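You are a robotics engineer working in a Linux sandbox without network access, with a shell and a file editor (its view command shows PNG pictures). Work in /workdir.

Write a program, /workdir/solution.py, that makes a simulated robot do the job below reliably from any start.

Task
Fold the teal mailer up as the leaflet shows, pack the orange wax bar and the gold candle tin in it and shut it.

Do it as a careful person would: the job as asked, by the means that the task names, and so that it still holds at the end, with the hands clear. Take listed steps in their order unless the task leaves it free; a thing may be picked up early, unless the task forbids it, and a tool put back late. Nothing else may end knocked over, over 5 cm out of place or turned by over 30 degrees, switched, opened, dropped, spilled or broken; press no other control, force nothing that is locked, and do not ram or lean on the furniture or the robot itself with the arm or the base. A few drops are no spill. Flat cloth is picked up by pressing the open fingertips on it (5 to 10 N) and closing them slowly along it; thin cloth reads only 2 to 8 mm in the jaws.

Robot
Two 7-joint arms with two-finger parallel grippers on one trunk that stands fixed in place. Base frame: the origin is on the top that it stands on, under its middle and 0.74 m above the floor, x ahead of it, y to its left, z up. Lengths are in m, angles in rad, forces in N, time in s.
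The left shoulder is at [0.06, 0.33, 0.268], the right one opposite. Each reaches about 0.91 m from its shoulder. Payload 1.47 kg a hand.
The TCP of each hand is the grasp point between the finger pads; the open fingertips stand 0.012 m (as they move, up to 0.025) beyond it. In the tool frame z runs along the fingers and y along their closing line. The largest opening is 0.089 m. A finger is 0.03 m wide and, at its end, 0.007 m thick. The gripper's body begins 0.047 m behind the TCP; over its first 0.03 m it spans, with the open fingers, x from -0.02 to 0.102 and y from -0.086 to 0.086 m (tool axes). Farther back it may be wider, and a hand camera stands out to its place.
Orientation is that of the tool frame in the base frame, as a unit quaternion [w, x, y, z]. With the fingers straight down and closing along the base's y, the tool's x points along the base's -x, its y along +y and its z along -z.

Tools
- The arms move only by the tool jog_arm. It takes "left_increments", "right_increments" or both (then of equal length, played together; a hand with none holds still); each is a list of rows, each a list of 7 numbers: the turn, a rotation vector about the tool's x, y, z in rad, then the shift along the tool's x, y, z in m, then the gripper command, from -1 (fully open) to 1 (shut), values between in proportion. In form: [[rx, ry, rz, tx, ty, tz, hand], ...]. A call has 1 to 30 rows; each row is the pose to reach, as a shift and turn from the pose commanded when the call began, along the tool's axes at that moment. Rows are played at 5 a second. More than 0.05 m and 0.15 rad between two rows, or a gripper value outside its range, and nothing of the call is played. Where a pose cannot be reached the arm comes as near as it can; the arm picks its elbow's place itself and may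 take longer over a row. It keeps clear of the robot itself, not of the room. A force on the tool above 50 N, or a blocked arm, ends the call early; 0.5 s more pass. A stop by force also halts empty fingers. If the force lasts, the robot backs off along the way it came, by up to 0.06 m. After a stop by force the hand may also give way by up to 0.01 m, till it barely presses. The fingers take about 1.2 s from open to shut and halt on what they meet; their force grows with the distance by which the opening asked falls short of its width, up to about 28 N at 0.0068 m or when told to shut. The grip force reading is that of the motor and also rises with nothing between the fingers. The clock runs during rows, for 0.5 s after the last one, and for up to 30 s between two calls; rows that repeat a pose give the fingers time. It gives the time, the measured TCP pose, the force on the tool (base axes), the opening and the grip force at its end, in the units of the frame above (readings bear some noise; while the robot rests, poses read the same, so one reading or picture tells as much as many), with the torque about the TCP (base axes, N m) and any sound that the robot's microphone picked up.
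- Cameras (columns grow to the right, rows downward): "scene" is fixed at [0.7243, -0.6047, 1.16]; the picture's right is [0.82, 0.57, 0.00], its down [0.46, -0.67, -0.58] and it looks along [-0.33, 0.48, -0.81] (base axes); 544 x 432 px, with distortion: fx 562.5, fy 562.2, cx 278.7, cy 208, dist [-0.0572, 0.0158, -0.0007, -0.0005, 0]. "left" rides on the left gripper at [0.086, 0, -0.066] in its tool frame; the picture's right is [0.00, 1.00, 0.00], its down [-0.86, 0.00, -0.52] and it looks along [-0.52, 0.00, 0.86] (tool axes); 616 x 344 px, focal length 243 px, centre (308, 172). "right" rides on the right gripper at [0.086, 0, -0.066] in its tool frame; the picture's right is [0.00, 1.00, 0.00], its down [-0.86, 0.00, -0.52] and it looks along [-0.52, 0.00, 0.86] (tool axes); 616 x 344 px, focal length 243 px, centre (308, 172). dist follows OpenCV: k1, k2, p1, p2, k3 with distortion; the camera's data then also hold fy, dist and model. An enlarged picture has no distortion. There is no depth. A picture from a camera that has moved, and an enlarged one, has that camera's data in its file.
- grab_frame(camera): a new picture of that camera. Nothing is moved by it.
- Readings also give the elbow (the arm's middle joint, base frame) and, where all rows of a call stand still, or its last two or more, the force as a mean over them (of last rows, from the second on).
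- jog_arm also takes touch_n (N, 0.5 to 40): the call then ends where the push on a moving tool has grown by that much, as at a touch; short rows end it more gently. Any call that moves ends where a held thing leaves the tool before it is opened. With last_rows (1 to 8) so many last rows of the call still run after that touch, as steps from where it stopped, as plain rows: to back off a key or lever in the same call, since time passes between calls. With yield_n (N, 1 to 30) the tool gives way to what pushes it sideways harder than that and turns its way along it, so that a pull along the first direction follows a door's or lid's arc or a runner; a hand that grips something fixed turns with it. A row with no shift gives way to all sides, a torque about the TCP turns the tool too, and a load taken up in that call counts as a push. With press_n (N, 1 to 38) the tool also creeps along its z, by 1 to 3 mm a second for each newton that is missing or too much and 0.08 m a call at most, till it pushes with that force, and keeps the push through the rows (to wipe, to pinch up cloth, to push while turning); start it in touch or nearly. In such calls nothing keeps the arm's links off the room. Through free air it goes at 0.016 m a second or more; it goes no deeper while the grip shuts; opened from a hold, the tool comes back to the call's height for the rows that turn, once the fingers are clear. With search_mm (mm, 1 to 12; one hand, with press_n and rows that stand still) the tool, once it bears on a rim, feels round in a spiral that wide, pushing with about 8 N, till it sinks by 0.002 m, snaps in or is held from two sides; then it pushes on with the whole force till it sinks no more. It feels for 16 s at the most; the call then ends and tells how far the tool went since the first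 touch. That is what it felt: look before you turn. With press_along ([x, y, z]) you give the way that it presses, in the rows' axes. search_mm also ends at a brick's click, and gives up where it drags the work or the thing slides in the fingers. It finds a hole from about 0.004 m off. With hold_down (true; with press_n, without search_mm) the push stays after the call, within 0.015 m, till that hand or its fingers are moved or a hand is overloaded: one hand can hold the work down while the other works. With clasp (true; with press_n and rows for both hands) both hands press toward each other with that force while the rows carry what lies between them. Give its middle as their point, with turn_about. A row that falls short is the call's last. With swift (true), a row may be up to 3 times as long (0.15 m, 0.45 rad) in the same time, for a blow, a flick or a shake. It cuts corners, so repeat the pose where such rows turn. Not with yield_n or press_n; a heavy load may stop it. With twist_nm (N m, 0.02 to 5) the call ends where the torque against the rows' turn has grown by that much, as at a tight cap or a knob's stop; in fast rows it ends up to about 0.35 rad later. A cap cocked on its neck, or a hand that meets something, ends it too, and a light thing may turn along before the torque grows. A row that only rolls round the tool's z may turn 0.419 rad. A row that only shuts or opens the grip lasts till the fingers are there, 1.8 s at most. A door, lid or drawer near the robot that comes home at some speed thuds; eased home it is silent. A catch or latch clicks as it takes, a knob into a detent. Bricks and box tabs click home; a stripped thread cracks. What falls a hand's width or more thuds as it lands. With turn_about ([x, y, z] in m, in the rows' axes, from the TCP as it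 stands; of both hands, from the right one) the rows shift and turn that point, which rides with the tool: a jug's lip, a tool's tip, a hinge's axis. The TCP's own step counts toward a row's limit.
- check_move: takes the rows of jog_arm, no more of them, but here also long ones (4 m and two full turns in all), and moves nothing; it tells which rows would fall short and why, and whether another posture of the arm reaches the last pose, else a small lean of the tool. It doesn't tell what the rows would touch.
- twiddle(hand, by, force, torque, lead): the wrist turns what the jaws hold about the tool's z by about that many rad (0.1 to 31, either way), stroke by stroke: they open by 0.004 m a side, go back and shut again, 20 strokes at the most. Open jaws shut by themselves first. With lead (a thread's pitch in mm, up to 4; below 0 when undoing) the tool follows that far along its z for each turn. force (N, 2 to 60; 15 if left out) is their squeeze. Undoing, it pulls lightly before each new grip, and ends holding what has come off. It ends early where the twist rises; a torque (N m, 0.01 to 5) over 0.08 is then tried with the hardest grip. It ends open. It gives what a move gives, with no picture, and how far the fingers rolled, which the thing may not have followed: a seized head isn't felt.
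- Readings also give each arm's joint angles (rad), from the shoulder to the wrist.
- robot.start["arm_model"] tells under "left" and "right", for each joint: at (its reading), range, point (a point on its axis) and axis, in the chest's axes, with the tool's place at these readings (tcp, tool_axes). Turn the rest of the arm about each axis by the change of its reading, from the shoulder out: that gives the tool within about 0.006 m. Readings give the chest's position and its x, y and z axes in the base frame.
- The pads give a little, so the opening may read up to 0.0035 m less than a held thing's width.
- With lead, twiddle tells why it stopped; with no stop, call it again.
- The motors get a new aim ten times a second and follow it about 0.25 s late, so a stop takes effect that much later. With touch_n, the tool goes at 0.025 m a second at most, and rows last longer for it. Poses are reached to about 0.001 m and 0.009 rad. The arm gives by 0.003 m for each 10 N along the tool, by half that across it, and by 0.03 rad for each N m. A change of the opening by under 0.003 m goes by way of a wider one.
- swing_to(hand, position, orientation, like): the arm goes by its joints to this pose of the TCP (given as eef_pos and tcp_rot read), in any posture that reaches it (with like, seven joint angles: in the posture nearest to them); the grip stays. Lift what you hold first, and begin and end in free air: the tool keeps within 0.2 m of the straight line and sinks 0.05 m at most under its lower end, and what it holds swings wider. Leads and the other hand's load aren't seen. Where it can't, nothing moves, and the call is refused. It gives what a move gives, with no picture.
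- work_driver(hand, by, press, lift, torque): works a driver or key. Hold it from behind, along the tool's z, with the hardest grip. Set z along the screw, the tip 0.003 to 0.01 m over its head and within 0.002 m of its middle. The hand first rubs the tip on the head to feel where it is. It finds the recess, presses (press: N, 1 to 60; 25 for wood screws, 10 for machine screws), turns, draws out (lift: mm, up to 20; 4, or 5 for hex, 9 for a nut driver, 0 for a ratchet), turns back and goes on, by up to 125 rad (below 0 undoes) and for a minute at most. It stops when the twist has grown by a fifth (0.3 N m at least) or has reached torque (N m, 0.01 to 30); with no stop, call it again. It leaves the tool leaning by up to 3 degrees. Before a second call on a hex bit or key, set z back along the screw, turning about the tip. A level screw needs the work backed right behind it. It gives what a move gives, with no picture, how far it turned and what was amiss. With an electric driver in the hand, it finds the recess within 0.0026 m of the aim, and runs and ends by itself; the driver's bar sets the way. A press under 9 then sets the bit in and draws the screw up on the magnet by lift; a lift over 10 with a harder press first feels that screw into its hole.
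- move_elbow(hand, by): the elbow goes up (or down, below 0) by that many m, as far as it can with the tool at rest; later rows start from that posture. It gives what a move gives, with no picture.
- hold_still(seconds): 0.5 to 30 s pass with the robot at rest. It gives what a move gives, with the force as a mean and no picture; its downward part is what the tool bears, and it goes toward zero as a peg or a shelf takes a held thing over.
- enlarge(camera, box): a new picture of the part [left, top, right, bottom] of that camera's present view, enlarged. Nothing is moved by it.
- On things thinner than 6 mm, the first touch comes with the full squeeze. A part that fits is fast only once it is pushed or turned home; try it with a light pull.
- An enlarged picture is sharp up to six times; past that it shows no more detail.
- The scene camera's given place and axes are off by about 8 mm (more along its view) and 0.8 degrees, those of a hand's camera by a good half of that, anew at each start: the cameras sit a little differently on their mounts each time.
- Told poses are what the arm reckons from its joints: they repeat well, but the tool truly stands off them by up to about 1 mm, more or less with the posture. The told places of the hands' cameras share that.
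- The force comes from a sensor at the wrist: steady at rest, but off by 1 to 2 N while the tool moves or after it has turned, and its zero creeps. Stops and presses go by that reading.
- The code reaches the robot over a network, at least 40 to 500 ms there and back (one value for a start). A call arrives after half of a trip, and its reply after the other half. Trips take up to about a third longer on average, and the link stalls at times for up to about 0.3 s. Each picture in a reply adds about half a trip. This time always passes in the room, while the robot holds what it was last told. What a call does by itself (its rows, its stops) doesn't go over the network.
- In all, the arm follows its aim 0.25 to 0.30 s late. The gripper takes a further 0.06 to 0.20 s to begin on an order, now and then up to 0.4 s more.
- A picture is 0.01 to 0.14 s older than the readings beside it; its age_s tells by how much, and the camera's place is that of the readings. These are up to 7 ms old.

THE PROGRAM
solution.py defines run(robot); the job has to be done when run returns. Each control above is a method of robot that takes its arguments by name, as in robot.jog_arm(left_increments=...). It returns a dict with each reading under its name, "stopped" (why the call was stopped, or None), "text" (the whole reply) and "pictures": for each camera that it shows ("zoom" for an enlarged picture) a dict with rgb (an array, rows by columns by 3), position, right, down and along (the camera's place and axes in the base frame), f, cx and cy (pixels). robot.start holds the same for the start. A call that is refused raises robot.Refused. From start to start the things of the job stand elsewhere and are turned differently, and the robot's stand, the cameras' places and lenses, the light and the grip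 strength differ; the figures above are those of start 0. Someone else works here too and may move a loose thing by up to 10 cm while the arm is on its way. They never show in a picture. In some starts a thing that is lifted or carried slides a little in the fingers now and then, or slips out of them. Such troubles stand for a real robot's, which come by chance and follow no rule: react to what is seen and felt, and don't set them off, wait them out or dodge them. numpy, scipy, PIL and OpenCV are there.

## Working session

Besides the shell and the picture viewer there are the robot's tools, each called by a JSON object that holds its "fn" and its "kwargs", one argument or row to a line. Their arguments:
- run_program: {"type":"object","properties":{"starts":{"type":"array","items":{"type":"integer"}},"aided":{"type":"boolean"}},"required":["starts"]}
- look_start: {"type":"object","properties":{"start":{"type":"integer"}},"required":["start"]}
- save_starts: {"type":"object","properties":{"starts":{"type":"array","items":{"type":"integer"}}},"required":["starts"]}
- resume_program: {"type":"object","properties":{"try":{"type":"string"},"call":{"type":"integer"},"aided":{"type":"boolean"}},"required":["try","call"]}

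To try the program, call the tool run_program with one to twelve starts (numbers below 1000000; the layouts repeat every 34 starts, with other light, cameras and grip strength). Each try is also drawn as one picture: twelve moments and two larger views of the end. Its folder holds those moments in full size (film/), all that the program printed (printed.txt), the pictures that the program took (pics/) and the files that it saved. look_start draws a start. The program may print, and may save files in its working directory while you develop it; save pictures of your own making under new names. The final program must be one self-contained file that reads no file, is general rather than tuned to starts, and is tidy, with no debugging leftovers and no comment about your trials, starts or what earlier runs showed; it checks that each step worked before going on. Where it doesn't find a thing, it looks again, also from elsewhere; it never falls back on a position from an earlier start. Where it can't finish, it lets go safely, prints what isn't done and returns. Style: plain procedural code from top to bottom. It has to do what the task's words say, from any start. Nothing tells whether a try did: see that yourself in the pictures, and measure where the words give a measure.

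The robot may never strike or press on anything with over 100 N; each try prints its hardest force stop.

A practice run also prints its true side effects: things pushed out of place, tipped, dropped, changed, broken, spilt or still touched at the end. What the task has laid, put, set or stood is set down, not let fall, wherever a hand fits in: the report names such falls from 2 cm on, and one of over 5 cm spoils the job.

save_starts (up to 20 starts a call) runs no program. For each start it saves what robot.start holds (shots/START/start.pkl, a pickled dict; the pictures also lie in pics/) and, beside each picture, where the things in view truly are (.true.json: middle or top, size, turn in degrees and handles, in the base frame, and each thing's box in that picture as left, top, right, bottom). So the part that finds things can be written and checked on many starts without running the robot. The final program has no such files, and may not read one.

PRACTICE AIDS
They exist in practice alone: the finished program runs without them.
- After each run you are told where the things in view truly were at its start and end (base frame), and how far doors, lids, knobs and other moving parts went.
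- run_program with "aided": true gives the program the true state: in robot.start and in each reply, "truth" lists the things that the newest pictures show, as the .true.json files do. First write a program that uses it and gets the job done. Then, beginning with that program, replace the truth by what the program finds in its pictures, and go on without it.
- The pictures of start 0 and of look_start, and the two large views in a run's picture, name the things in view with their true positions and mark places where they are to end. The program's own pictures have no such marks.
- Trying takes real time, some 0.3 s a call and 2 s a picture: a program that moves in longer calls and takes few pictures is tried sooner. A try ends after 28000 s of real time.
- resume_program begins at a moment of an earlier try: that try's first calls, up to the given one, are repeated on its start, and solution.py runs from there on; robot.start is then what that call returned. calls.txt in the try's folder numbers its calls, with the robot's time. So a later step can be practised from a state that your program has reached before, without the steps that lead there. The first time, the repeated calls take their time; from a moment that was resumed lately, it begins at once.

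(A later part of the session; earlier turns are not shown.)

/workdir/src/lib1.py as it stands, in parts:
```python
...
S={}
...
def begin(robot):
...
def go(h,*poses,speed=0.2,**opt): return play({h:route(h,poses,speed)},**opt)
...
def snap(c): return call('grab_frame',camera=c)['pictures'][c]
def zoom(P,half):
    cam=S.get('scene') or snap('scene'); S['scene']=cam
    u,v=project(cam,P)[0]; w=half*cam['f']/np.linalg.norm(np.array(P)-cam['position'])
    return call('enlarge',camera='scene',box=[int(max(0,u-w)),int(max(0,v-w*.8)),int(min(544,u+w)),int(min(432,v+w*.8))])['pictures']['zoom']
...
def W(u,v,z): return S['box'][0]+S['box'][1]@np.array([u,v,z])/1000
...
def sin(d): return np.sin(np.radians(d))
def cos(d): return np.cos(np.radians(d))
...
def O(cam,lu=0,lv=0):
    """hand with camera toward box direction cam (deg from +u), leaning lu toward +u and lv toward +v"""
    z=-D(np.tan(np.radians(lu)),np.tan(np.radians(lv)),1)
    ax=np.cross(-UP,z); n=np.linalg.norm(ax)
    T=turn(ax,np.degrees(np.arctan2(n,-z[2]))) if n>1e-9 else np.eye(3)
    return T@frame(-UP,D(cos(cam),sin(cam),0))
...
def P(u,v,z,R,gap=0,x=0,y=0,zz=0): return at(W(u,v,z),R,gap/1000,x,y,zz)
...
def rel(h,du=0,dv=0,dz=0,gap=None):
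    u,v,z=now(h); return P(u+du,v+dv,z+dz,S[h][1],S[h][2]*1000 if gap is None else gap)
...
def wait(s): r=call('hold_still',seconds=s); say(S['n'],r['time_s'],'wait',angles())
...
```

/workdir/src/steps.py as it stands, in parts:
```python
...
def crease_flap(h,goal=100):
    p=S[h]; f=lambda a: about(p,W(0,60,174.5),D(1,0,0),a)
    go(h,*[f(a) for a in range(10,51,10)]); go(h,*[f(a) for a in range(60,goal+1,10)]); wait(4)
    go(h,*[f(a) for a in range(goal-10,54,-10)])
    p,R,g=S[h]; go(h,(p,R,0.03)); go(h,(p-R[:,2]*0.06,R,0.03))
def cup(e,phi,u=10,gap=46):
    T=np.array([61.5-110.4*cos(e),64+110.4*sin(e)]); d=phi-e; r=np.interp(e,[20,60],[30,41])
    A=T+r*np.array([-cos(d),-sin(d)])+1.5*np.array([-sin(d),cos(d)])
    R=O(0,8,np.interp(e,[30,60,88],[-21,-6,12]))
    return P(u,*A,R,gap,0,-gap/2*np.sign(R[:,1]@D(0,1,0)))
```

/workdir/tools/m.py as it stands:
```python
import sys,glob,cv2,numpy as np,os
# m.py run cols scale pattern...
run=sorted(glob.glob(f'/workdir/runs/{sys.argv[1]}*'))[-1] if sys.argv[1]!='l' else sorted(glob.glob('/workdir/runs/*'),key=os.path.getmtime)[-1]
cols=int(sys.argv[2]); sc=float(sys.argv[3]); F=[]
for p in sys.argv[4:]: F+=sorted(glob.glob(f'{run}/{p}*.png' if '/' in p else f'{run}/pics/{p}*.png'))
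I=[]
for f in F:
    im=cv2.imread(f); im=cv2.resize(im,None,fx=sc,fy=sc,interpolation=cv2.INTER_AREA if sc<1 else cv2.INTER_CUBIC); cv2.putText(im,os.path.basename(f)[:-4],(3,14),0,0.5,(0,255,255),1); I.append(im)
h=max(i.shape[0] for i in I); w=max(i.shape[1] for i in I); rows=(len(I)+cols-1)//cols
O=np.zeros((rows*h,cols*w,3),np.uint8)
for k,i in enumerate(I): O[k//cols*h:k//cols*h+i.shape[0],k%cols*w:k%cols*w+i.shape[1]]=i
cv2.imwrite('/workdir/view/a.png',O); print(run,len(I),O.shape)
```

```bash
cd /workdir && tools/s 300 && ls runs | tail -5 && ls runs/038_start5 runs/038_start5/pics && cat src/e14.py src/e15.py src/e16.py src/e17.py
```

```text
/workdir/runs/038_start5
02:34:27
132 278.3  l e(-0.5 1.4 -0.8) Fl(-0.1 1.3 -1.1) Fr(2.9 -0.8 -0.4) | F=90 B=85 lid=4 M320,-51,2 90  
133 280.8  r e(-2.0 1.2 -0.4) Fl(-0.6 0.8 -0.5) Fr(2.5 -1.0 -0.5) | F=90? B=85 lid=4 M320,-51,2 90  
134 282.2  r e(-1.2 -0.0 0.4) g2.9 Fl(-0.5 1.0 -0.9) Fr(2.5 -0.7 -0.3) | F=90? B=85 lid=4 M322,-52,2 90  
135 284.3  l e(-0.3 1.0 -1.4) Fl(-0.7 0.9 -1.2) Fr(2.8 -1.0 -0.4) | F=90? B=85 lid=4 M322,-52,2 90  
136 288.4  l e(-0.1 0.4 -1.0) Fl(1.0 0.6 -0.7) Fr(0.7 -0.4 -0.1) | F=90 B=85 lid=4 rw=139 tk=2 M327,-52,3 90 t1  
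137 294.1 wait F=90 B=85 lid=4 rw=139 tk=2 M327,-52,3 90 t1
138 297.4  l e(-0.8 0.7 -1.0) Fl(-0.5 1.0 -1.0) Fr(2.6 -1.2 -0.3) | F=90? B=85 lid=4 rw=81 M323,-51,2 90  
139 298.9  r e(-1.4 0.4 -0.2) Fl(-0.5 0.9 -1.1) Fr(2.3 -1.1 -0.8) | F=90? B=85 lid=4 rw=81 M323,-51,2 90  
140 300.8  r e(-2.1 0.3 -1.2) Fl(-0.5 1.1 -0.7) Fr(2.2 -0.9 -0.5) | F=90 B=85 lid=4 rw=81 M323,-51,2 90  
141 302.1  l e(-0.7 2.1 -0.4) Fl(-0.4 1.1 -1.3) Fr(2.4 -0.6 -0.4) | F=90? B=85? lid=4 rw=81 M323,-51,2 90  
142 304.8  l e(0.0 0.1 -0.6) g49.3 Fl(-0.3 1.2 -0.6) Fr(2.6 -0.9 -0.6) | F=90 B=85 lid=4 rw=81 M323,-51,2 90  
143 306.3  l e(-0.4 0.5 -0.1) g2.9 Fl(-0.4 0.7 -0.8) Fr(2.3 -0.9 -0.8) | F=90 B=85 lid=4 rw=81 M323,-51,2 90  
144 308.8  r e(-0.9 1.0 -0.8) Fl(-0.2 1.0 -0.4) Fr(2.4 -1.1 -0.5) | F=90? B=85 lid=4 rw=81 M323,-51,2 90  
145 312.9  r e(-0.9 0.4 -0.6) Fl(0.6 1.3 -0.7) Fr(0.5 -1.8 -1.0) | F=90 B=85 lid=3 lw=140 rw=81 M323,-51,2 90  
146 318.5 wait F=90 B=85 lid=4 lw=139 rw=81 M323,-51,2 90
147 321.0  r e(-1.5 1.0 -0.8) Fl(-0.3 1.1 -1.1) Fr(1.8 -1.1 -0.9) | F=90? B=85 lid=4 lw=81 rw=81 M323,-51,2 90  
148 322.1  r e(-1.7 0.9 -0.4) Fl(0.1 1.0 -0.9) Fr(2.5 -1.1 -0.8) | F=90? B=85 lid=4 lw=81 rw=81 M323,-51,2 90  
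149 324.9  l e(0.4 -0.0 0.4) g3.3 Fl(-0.5 0.6 0.7) Fr(2.5 -1.0 -0.5) | F=90 B=90 lid=22 lw=81 rw=81 tk=18 M250,-51,10 90 t8  
150 327.6  l e(0.0 -0.2 0.4) g2.9 Fl(-1.2 0.5 1.6) Fr(2.6 -1.1 -0.2) | F=90 B=91 lid=23 lw=81 rw=81 tk=63 M236,-51,13 90 t12  
151 332.2 wait F=90 B=91 lid=24 lw=82 rw=82 tk=63 M236,-51,13 90 t12
152 334.6  l e(-0.2 0.0 0.0) g3.3 Fl(-0.2 2.1 2.0) Fr(2.7 -1.1 -0.7) | F=90 B=91 lid=23 lw=81 rw=82 tk=24 M236,-51,13 90 t12  
153 335.9  l e(-0.1 0.1 -0.9) Fl(-0.5 1.2 -0.3) Fr(2.8 -1.1 -0.8) | F=90 B=91 lid=14 lw=81 rw=81 tk=31 M237,-51,15 90 t14  
154 337.8  l e(-0.7 1.0 -0.4) Fl(-0.5 1.5 -0.7) Fr(2.8 -1.1 -0.5) | F=90 B=91? lid=10 lw=81 rw=81 tk=31 M236,-50,2 89  
157 341.6  l e(-1.0 0.6 -0.1) Fl(-0.8 0.3 0.8) Fr(2.7 -0.9 -0.7) | F=90 B=91 lid=14 lw=81 rw=81 tk=44 M212,-51,2 94  
159 343.0  l e(-0.4 0.5 0.0) Fl(-0.4 1.0 0.7) Fr(2.7 -0.8 -0.8) | F=90 B=91 lid=19 lw=81 rw=81 tk=47 M213,-51,2 94  
161 344.6  l e(-0.2 0.8 0.7) Fl(-0.8 1.1 1.0) Fr(2.7 -1.2 -0.7) | F=90 B=91 lid=23 lw=81 rw=81 tk=56 M214,-52,5 94 t4  
163 345.9  l e(-0.2 0.6 0.2) Fl(0.1 0.9 1.7) Fr(2.8 -1.1 -0.5) | F=90 B=91 lid=23 lw=81 rw=81 tk=71 M215,-52,9 94 t7  
165 347.3  l e(0.1 0.3 -0.0) Fl(-0.0 1.1 2.1) Fr(2.8 -1.3 -0.6) | F=90 B=91 lid=23 lw=81 rw=81 tk=84 M216,-52,13 94 t12  
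167 348.7  l e(-0.5 0.4 -0.0) Fl(-0.5 1.1 -1.2) Fr(2.7 -1.0 -0.5) | F=90 B=91 lid=9 lw=81 rw=81 tk=42 M216,-52,2 94  
034_start5
035_start5
036_start5
037_start5
038_start5
runs/038_start5:
calls.txt
film
film.png
log.jsonl
pics
printed.txt
say.txt
solution.py
state.jsonl

runs/038_start5/pics:
206_left.json
206_left.png
207_right.json
207_right.png
209_left.json
209_left.png
211_left.json
211_left.png
213_left.json
213_left.png
215_left.json
215_left.png
217_left.json
217_left.png
219_left.json
219_left.png
def run(robot):
    begin(robot); true_box()
    S['joints']='right'
    both([rel('left',du=20,dz=110),P(200,-70,140,O(0,10,-10))],[P(60,100,75,O(90,0,30)),P(30,135,150,O(90)),P(20,135,275,O(90))])
    go('right',P(-20,40,275,O(0)),P(-50,-80,240,O(-90)),P(-60,-80,120,O(-180,-15)))
    R=O(-180,-15); u=-50
    go('right',P(u,-59,85,R,36),P(u,-59,28,R,36))
    go('right',P(u,-56.5,28,R,36),P(u,-56.5,28,R,0))
    carry('right',0.325,-0.15,90); go('right',rel('right',dz=-3)); true_box()
    S['joints']='left'
    ears('left',1)
    go('left',P(150,-30,140,O(0,10))); snap('left'); zoom(W(50,0,30),0.18)
def run(robot):
    begin(robot); true_box()
    def face(a,r): return (15,56.5+r*cos(a)+1.5*sin(a),1.5+r*sin(a)-1.5*cos(a)),(0,sin(a),-cos(a))
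    R=O(90,0,45)
    def push(a): return P(*face(a,48.5)[0],R,0,-15) if a<=120 else touch(*face(a,44),R)
    for a in range(100,171,5):
        r=go('right',push(a),speed=0.05)
        if a in (120,140,170): snap('left'); snap('right')
        if r['stopped']: break
def run(robot):
    begin(robot)
    S['joints']='left'; S['show']='F B rfe rbe ro rt ri lid rw'
    upright('left',1)
    side_wall('left',1)
def run(robot):
    begin(robot)
    S['show']='F B lfe lbe lo lt li lid lw'; h='right'; s=-1
    for i in range(5):
        say(fmt(where(h,15)),fmt(where('left')))
        r=go(h,rel(h,du=-4,dz=0.5),speed=0.03)
        if np.linalg.norm(r[h+'_force'])>24: break
    say(fmt(where(h,15)),fmt(where('left')))
    R=O(90-90*s,0,-5)
    go(h,P(s*60,-15,24,R),speed=0.06); go(h,P(s*60,-10,80,R),P(s*85,0,80,R))
    go(h,P(s*85,0,60,R),speed=0.03)
    go(h,P(s*85,-20,120,R))
    carry('left',0.32,-0.05,90); release('left')
```

View /workdir/start0/pics/000_scene.png

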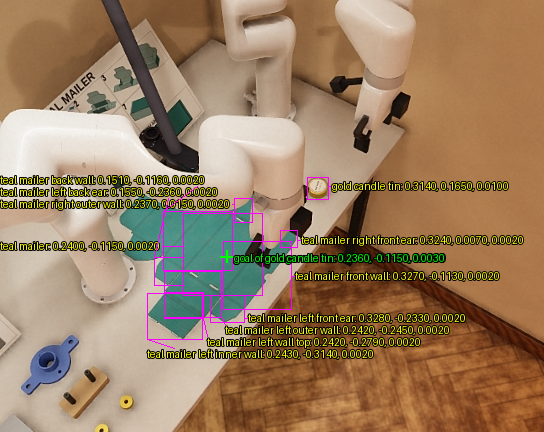

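```bash
cd /workdir && cat > src/e19.py <<'E'
def run(robot):
    begin(robot)
    S['show']='F B lid lw rw tk'
    R=O(180,-15)
    go('right',P(-130,-15,120,R,0,-15),P(-95,-15,80,R,0,-15))
    go('right',P(-95,-15,63,R,0,-15),speed=0.03)
    crease_flap('left'); snap('right')
    go('left',P(30,-10,270,O(0,8)),P(10,50,250,cup(88,40)[1],46),cup(88,58)); snap('left')
    for e,phi in ((75,75),(60,100),(45,108),(35,108),(28,108),(20,108)):
        go('left',cup(e,phi),speed=0.06)
        if e in (60,35,20): snap('left'); zoom(W(0,0,70),0.15)
E
tools/b e19 038 148
```

```text
(no output)
```

{"fn": "resume_program", "kwargs": {
  "try": "038_start5",
  "call": 148,
  "aided": true
}}

```text
start 5: the program ran to its end; ended at 354 s after 24 calls; force stops 0; side effects: post box lid is still touched; post box flap is still touched; post box left roll is still touched; picture: runs/039_start5/film.png
truly, at the start (base frame, m): teal mailer middle [0.247, -0.039, 0.002], turned 86.0 degrees; orange wax bar middle [0.118, 0.197, 0.009], turned -126.0 degrees; teal mailer inside top [0.243, -0.039, 0.003], turned 86.0 degrees; gold candle tin middle [0.239, 0.288, 0.01], turned 115.0 degrees; teal mailer front wall middle [0.335, -0.045, 0.002], turned to 0.0 degrees (shut 90.0, open 0.0); teal mailer left front ear middle [0.326, -0.165, 0.002], turned to -0.0 degrees (shut 90.0, open 0.0); teal mailer right front ear middle [0.342, 0.075, 0.002], turned to -0.0 degrees (shut 90.0, open 0.0); teal mailer left outer wall middle [0.239, -0.169, 0.002], turned to 0.0 degrees (shut 90.0, open 0.0); teal mailer left wall top middle [0.236, -0.204, 0.002], turned to 0.0 degrees (shut 90.0, open 0.0); teal mailer right outer wall middle [0.256, 0.09, 0.002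], turned to -0.0 degrees (shut 90.0, open 0.0); teal mailer left inner wall middle [0.234, -0.238, 0.002], turned to 0.0 degrees (shut 90.0, open 0.0); teal mailer right wall top middle [0.258, 0.125, 0.002], turned to 0.0 degrees (shut 90.0, open 0.0); teal mailer back wall middle [0.159, -0.034, 0.002], turned to -0.0 degrees (shut 90.0, open 0.0); teal mailer right inner wall middle [0.26, 0.159, 0.002], turned to 0.0 degrees (shut 90.0, open 0.0); teal mailer left back ear middle [0.153, -0.153, 0.002], turned to 0.0 degrees (shut 90.0, open 0.0); teal mailer right back ear middle [0.169, 0.086, 0.002], turned to 0.0 degrees (shut 90.0, open 0.0)
truly, at the end (base frame, m): teal mailer middle [0.32, -0.05, 0.002], turned 91.0 degrees; orange wax bar middle [0.118, 0.197, 0.009], turned -126.0 degrees; teal mailer tuck flap middle [0.367, -0.049, 0.078], turned to 110.5 degrees (shut 90.0, open 0.0); teal mailer left wall top middle [0.323, -0.146, 0.065], turned to 86.0 degrees (shut 90.0, open 0.0); teal mailer left lid wing middle [0.327, -0.138, 0.064], turned to 88.5 degrees (shut 90.0, open 0.0); teal mailer lid middle [0.316, -0.05, 0.085], turned to 66.6 degrees (shut 90.0, open 0.0); teal mailer left outer wall middle [0.323, -0.149, 0.033], turned to 89.6 degrees (shut 90.0, open 0.0); teal mailer left inner wall middle [0.322, -0.142, 0.034], turned to 93.4 degrees (shut 90.0, open 0.0); teal mailer left front ear middle [0.354, -0.145, 0.032], turned to 89.5 degrees (shut 90.0, open 0.0); teal mailer front wall middle [0.377, -0.049, 0.033], turned to 89.9 degrees (shut 90.0, open 0.0); teal mailer right lid wing middle [0.323, 0.038, 0.064], turned to 87.9 degrees (shut 90.0, open 0.0); teal mailer right wall top middle [0.318, 0.045, 0.064], turned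 to 94.9 degrees (shut 90.0, open 0.0); teal mailer right front ear middle [0.349, 0.046, 0.032], turned to 89.5 degrees (shut 90.0, open 0.0); teal mailer right inner wall middle [0.318, 0.042, 0.033], turned to 85.5 degrees (shut 90.0, open 0.0); teal mailer back wall middle [0.264, -0.052, 0.033], turned to 91.2 degrees (shut 90.0, open 0.0); teal mailer right outer wall middle [0.318, 0.048, 0.033], turned to 89.6 degrees (shut 90.0, open 0.0)
truly, parts that move: teal mailer front wall turns from 90 (shut) to 0 (open) degrees: 0 at the start, 0 to 90 on the way, 89.9 at the end; teal mailer left front ear turns from 90 (shut) to 0 (open) degrees: -0 at the start, -0 to 89.6 on the way, 89.5 at the end; teal mailer right front ear turns from 90 (shut) to 0 (open) degrees: -0 at the start, -0 to 89.5 on the way, 89.5 at the end; teal mailer left outer wall turns from 90 (shut) to 0 (open) degrees: 0 at the start, 0 to 89.7 on the way, 89.6 at the end; teal mailer left wall top turns from 90 (shut) to 0 (open) degrees: 0 at the start, 0 to 86 on the way, 86 at the end; teal mailer right outer wall turns from 90 (shut) to 0 (open) degrees: -0 at the start, -0 to 89.6 on the way, 89.6 at the end; teal mailer left inner wall turns from 90 (shut) to 0 (open) degrees: 0 at the start, 0 to 93.7 on the way, 93.4 at the end; teal mailer right wall top turns from 90 (shut) to 0 (open) degrees: 0 at the start, 0 to 94.9 on the way, 94.9 at the end
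```

```bash
cd /workdir && tools/s 260; python tools/m.py l 3 0.7 '*'
```

```text
/workdir/runs/039_start5
02:38:08
149 323.7  r e(-0.6 1.1 -1.2) Fl(-0.4 1.0 -0.9) Fr(2.3 -0.9 -0.6) | F=90 B=85 lid=4 lw=81 rw=81 M323,-51,2 90  
150 325.0  r e(-0.4 -0.3 3.6) Fl(-0.5 0.8 -0.9) Fr(1.6 2.3 8.7) | F=90 B=85 lid=4 lw=81 rw=81 M323,-51,2 90  
151 327.7  l e(0.5 -0.8 0.1) g3.3 Fl(-0.8 -0.6 0.4) Fr(2.8 1.3 8.2) | F=90 B=85 lid=5 lw=81 rw=81 tk=49 M322,-50,2 90  
152 330.4  l e(0.0 -0.7 0.0) g2.9 Fl(1.1 0.2 1.8) Fr(2.5 1.0 7.6) | F=90 B=85? lid=5 lw=81 rw=81 tk=99 M322,-51,2 90  
153 335.1 wait F=90 B=85? lid=5 lw=81 rw=81 tk=99 M322,-51,2 90
154 338.3  l e(0.0 -0.1 -0.1) g3.3 Fl(1.0 0.9 0.5) Fr(1.6 0.6 7.6) | F=90 B=85 lid=4 lw=81 rw=81 tk=60 M322,-51,2 90  
155 339.6  l e(-0.7 1.0 -1.0) Fl(-0.5 1.3 -0.6) Fr(1.9 0.7 7.6) | F=90 B=85 lid=4 lw=81 rw=81 tk=57 M322,-51,2 90  
156 340.7  l e(-0.4 0.7 -0.5) Fl(-0.3 1.3 -0.4) Fr(1.8 0.7 7.9) | F=90 B=85 lid=4 lw=81 rw=81 tk=57 M322,-51,2 90  
158 344.3  l e(0.1 1.8 -0.7) Fl(-0.3 0.8 -0.7) Fr(1.7 0.5 7.5) | F=90 B=85 lid=6 lw=81 rw=81? tk=62 M322,-51,2 90  
160 346.1  l e(-0.2 0.8 0.3) Fl(-1.1 1.1 1.1) Fr(2.0 0.4 7.3) | F=90 B=89 lid=14 lw=81 rw=81 tk=80 M322,-51,2 90  
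161 347.6  l e(-0.5 0.3 1.7) g46.9 Fl(0.4 2.5 5.2) Fr(2.0 0.4 7.2) | F=90 B=91 lid=23 lw=82 rw=81 tk=108 M322,-51,2 90  
165 350.2  l e(-0.6 -1.1 1.8) g46.9 Fl(-1.1 -0.2 3.8) Fr(2.1 0.1 6.7) | F=90 B=91 lid=37 lw=87 rw=87 tk=115 M322,-51,2 90  
166 351.3  l e(-0.5 -0.9 1.8) g47.5 Fl(-1.5 -0.4 4.6) Fr(2.1 0.0 7.0) | F=90 B=91 lid=47 lw=88 rw=88 tk=116 M322,-51,2 90  
169 352.8  l e(-0.4 -1.8 2.6) g47.5 Fl(0.0 -1.2 4.8) Fr(2.1 0.1 6.9) | F=90 B=91 lid=54 lw=88 rw=88 tk=115 M322,-51,2 90  
170 353.9  l e(0.1 -2.4 2.2) g47.5 Fl(-0.6 -2.1 4.5) Fr(3.4 0.4 6.9) | F=90 B=91 lid=67 lw=88 rw=88 tk=111 M320,-50,2 91  
/workdir/runs/039_start5 9 (912, 1293, 3)
```

View /workdir/view/a.png

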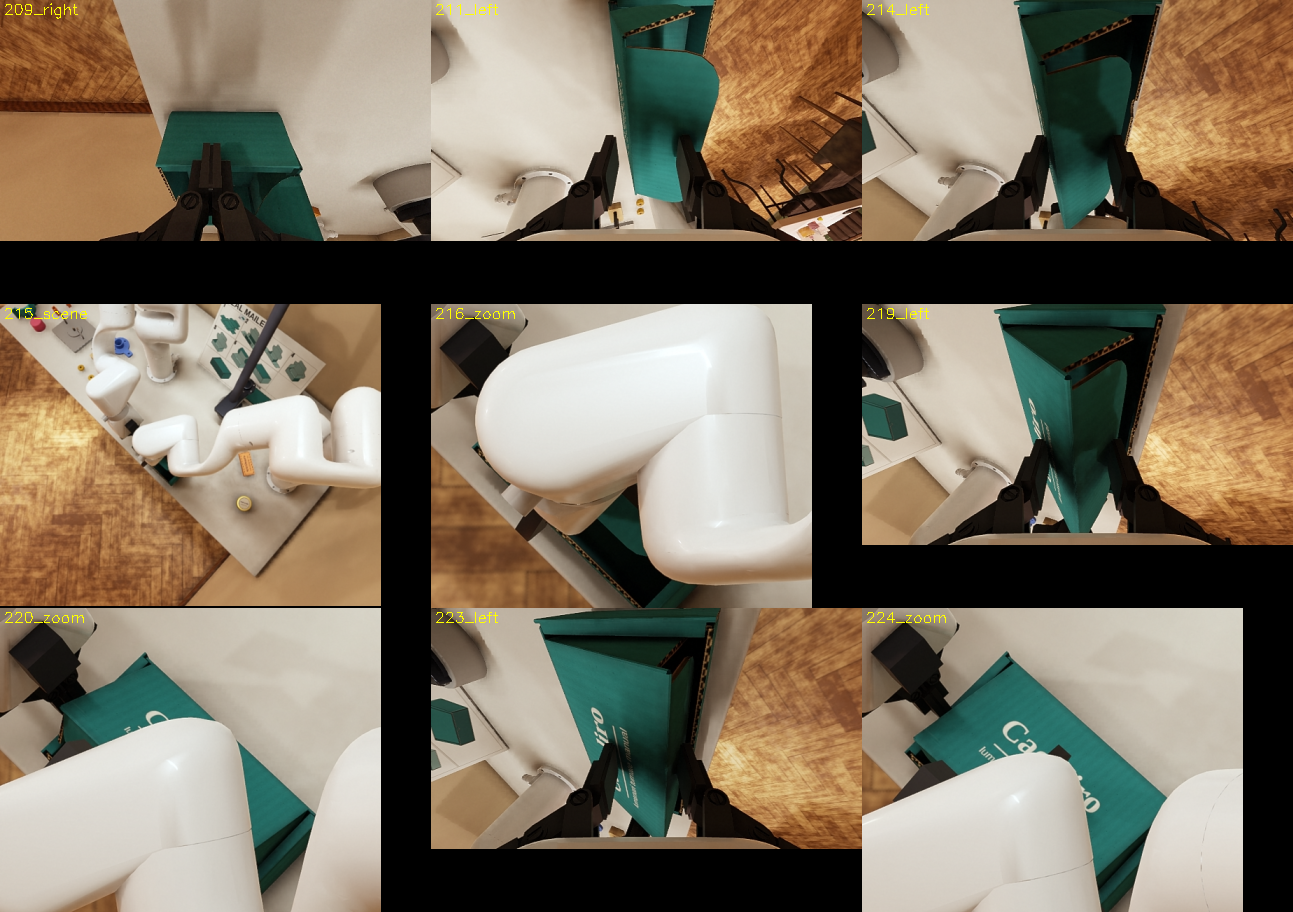

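```bash
cd /workdir && cat > src/e20.py <<'E'
def run(robot):
    begin(robot)
    S['show']='F B lid lw rw tk'
    R=O(180,-20)
    def lid(e,r=80,d=0): return P(-62,61.5-r*cos(e),65.5+r*sin(e)+d,R,0,15)
    go('right',rel('right',dz=45),lid(22,d=12),lid(22))
    go('left',rel('left',gap=60)); go('left',rel('left',du=10,dv=-15,dz=50),P(120,-20,170,O(0,8)))
    go('right',lid(10),speed=0.04); go('right',lid(0),speed=0.04); go('right',lid(0,d=-3),speed=0.04); snap('left'); wait(5)
    go('right',lid(0,d=40)); snap('left'); wait(10); wait(30); zoom(W(0,0,50),0.14)
E
tools/b e20 039 170
```

```text
(no output)
```

{"fn": "resume_program", "kwargs": {
  "try": "039_start5",
  "call": 170,
  "aided": true
}}

```text
start 5: the program ran to its end; ended at 411 s after 14 calls; force stops 0; side effects: none; picture: runs/040_start5/film.png
truly, at the start (base frame, m): teal mailer middle [0.247, -0.039, 0.002], turned 86.0 degrees; orange wax bar middle [0.118, 0.197, 0.009], turned -126.0 degrees; teal mailer inside top [0.243, -0.039, 0.003], turned 86.0 degrees; gold candle tin middle [0.239, 0.288, 0.01], turned 115.0 degrees; teal mailer front wall middle [0.335, -0.045, 0.002], turned to 0.0 degrees (shut 90.0, open 0.0); teal mailer left front ear middle [0.326, -0.165, 0.002], turned to -0.0 degrees (shut 90.0, open 0.0); teal mailer right front ear middle [0.342, 0.075, 0.002], turned to -0.0 degrees (shut 90.0, open 0.0); teal mailer left outer wall middle [0.239, -0.169, 0.002], turned to 0.0 degrees (shut 90.0, open 0.0); teal mailer left wall top middle [0.236, -0.204, 0.002], turned to 0.0 degrees (shut 90.0, open 0.0); teal mailer right outer wall middle [0.256, 0.09, 0.002], turned to -0.0 degrees (shut 90.0, open 0.0); teal mailer left inner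 wall middle [0.234, -0.238, 0.002], turned to 0.0 degrees (shut 90.0, open 0.0); teal mailer right wall top middle [0.258, 0.125, 0.002], turned to 0.0 degrees (shut 90.0, open 0.0); teal mailer back wall middle [0.159, -0.034, 0.002], turned to -0.0 degrees (shut 90.0, open 0.0); teal mailer right inner wall middle [0.26, 0.159, 0.002], turned to 0.0 degrees (shut 90.0, open 0.0); teal mailer left back ear middle [0.153, -0.153, 0.002], turned to 0.0 degrees (shut 90.0, open 0.0); teal mailer right back ear middle [0.169, 0.086, 0.002], turned to 0.0 degrees (shut 90.0, open 0.0)
truly, at the end (base frame, m): orange wax bar middle [0.118, 0.197, 0.009], turned -126.0 degrees; gold candle tin middle [0.239, 0.288, 0.01], turned 115.0 degrees; teal mailer left wall top middle [0.317, -0.146, 0.065], turned to 85.9 degrees (shut 90.0, open 0.0); teal mailer lid middle [0.315, -0.051, 0.062], turned to 91.1 degrees (shut 90.0, open 0.0); teal mailer left lid wing middle [0.316, -0.138, 0.039], turned to 89.0 degrees (shut 90.0, open 0.0); teal mailer left inner wall middle [0.317, -0.142, 0.034], turned to 93.4 degrees (shut 90.0, open 0.0); teal mailer left front ear middle [0.349, -0.145, 0.032], turned to 89.5 degrees (shut 90.0, open 0.0); teal mailer left outer wall middle [0.317, -0.149, 0.033], turned to 89.6 degrees (shut 90.0, open 0.0); teal mailer tuck flap middle [0.369, -0.05, 0.032], turned to 88.5 degrees (shut 90.0, open 0.0); teal mailer front wall middle [0.372, -0.05, 0.033], turned to 89.1 degrees (shut 90.0, open 0.0); teal mailer right wall top middle [0.314, 0.044, 0.064], turned to 93.8 degrees (shut 90.0, open 0.0); teal mailer back wall middle [0.26, -0.052, 0.033], turned to 91.2 degrees (shut 90.0, open 0.0); teal mailer right lid wing middle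 [0.313, 0.036, 0.039], turned to 89.0 degrees (shut 90.0, open 0.0); teal mailer right outer wall middle [0.314, 0.048, 0.033], turned to 89.6 degrees (shut 90.0, open 0.0); teal mailer right inner wall middle [0.314, 0.04, 0.033], turned to 85.5 degrees (shut 90.0, open 0.0); thumb nut middle [0.293, -0.515, 0.008], turned -90.0 degrees
truly, parts that move: teal mailer front wall turns from 90 (shut) to 0 (open) degrees: 0 at the start, 0 to 90 on the way, 89.1 at the end; teal mailer left front ear turns from 90 (shut) to 0 (open) degrees: -0 at the start, -0 to 89.5 on the way, 89.5 at the end; teal mailer right front ear turns from 90 (shut) to 0 (open) degrees: -0 at the start, -0 to 89.5 on the way, 89.5 at the end; teal mailer left outer wall turns from 90 (shut) to 0 (open) degrees: 0 at the start, 0 to 89.7 on the way, 89.6 at the end; teal mailer left wall top turns from 90 (shut) to 0 (open) degrees: 0 at the start, 0 to 86 on the way, 85.9 at the end; teal mailer right outer wall turns from 90 (shut) to 0 (open) degrees: -0 at the start, -0 to 89.6 on the way, 89.6 at the end; teal mailer left inner wall turns from 90 (shut) to 0 (open) degrees: 0 at the start, 0 to 93.7 on the way, 93.4 at the end; teal mailer right wall top turns from 90 (shut) to 0 (open) degrees: 0 at the start, 0 to 94.9 on the way, 93.8 at the end
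```

```bash
cd /workdir && tools/s 260; python tools/m.py l 3 0.7 '*'
```

```text
/workdir/runs/040_start5
02:41:09
171 355.6  r e(-0.5 -0.0 -0.5) Fl(-0.7 -0.3 2.6) Fr(2.2 -0.8 -0.4) | F=90 lid=68 lw=89 rw=88 tk=109 M318,-50,2 91  
172 357.0  l e(-0.2 0.6 -0.2) Fl(-0.6 1.1 -1.3) Fr(2.1 -0.7 -0.3) | F=90 lid=69 lw=89 rw=88 tk=104 M314,-50,2 91  
173 358.7  l e(0.4 0.4 -0.5) Fl(-0.2 1.1 -0.9) Fr(2.3 -0.7 -0.8) | F=90 B=91 lid=69 lw=89 rw=88 tk=104 M314,-50,2 91  
174 360.1  r e(-0.7 0.2 0.7) Fl(-0.3 0.9 -1.1) Fr(2.4 -0.9 2.1) | F=90 B=91 lid=78 lw=89 rw=89 tk=99 M315,-51,2 91  
175 361.2  r e(-0.7 0.2 0.3) Fl(-0.3 1.0 -1.4) Fr(3.4 -0.9 1.6) | F=89 B=91 lid=89 lw=89 rw=89 tk=91 M315,-51,2 91  
176 362.1  r e(-0.5 0.5 0.6) Fl(-0.3 1.2 -1.3) Fr(2.9 -0.7 1.8) | F=89 B=91 lid=91 lw=89 rw=89 tk=89 M315,-51,2 91  
178 368.0 wait F=89 B=91 lid=91 lw=89 rw=89 tk=89 M315,-51,2 91
179 369.1  r e(-1.2 0.4 -0.2) Fl(-0.6 1.1 -1.1) Fr(2.2 -0.6 -0.5) | F=89 B=91 lid=91 lw=89 rw=89 tk=88 M315,-51,2 91  
181 380.1 wait F=89 B=91 lid=91 lw=89 rw=89 tk=88 M315,-51,2 91
182 410.7 wait F=89 B=91 lid=91 lw=89 rw=89 tk=88 M315,-51,2 91
/workdir/runs/040_start5 4 (608, 1293, 3)
```

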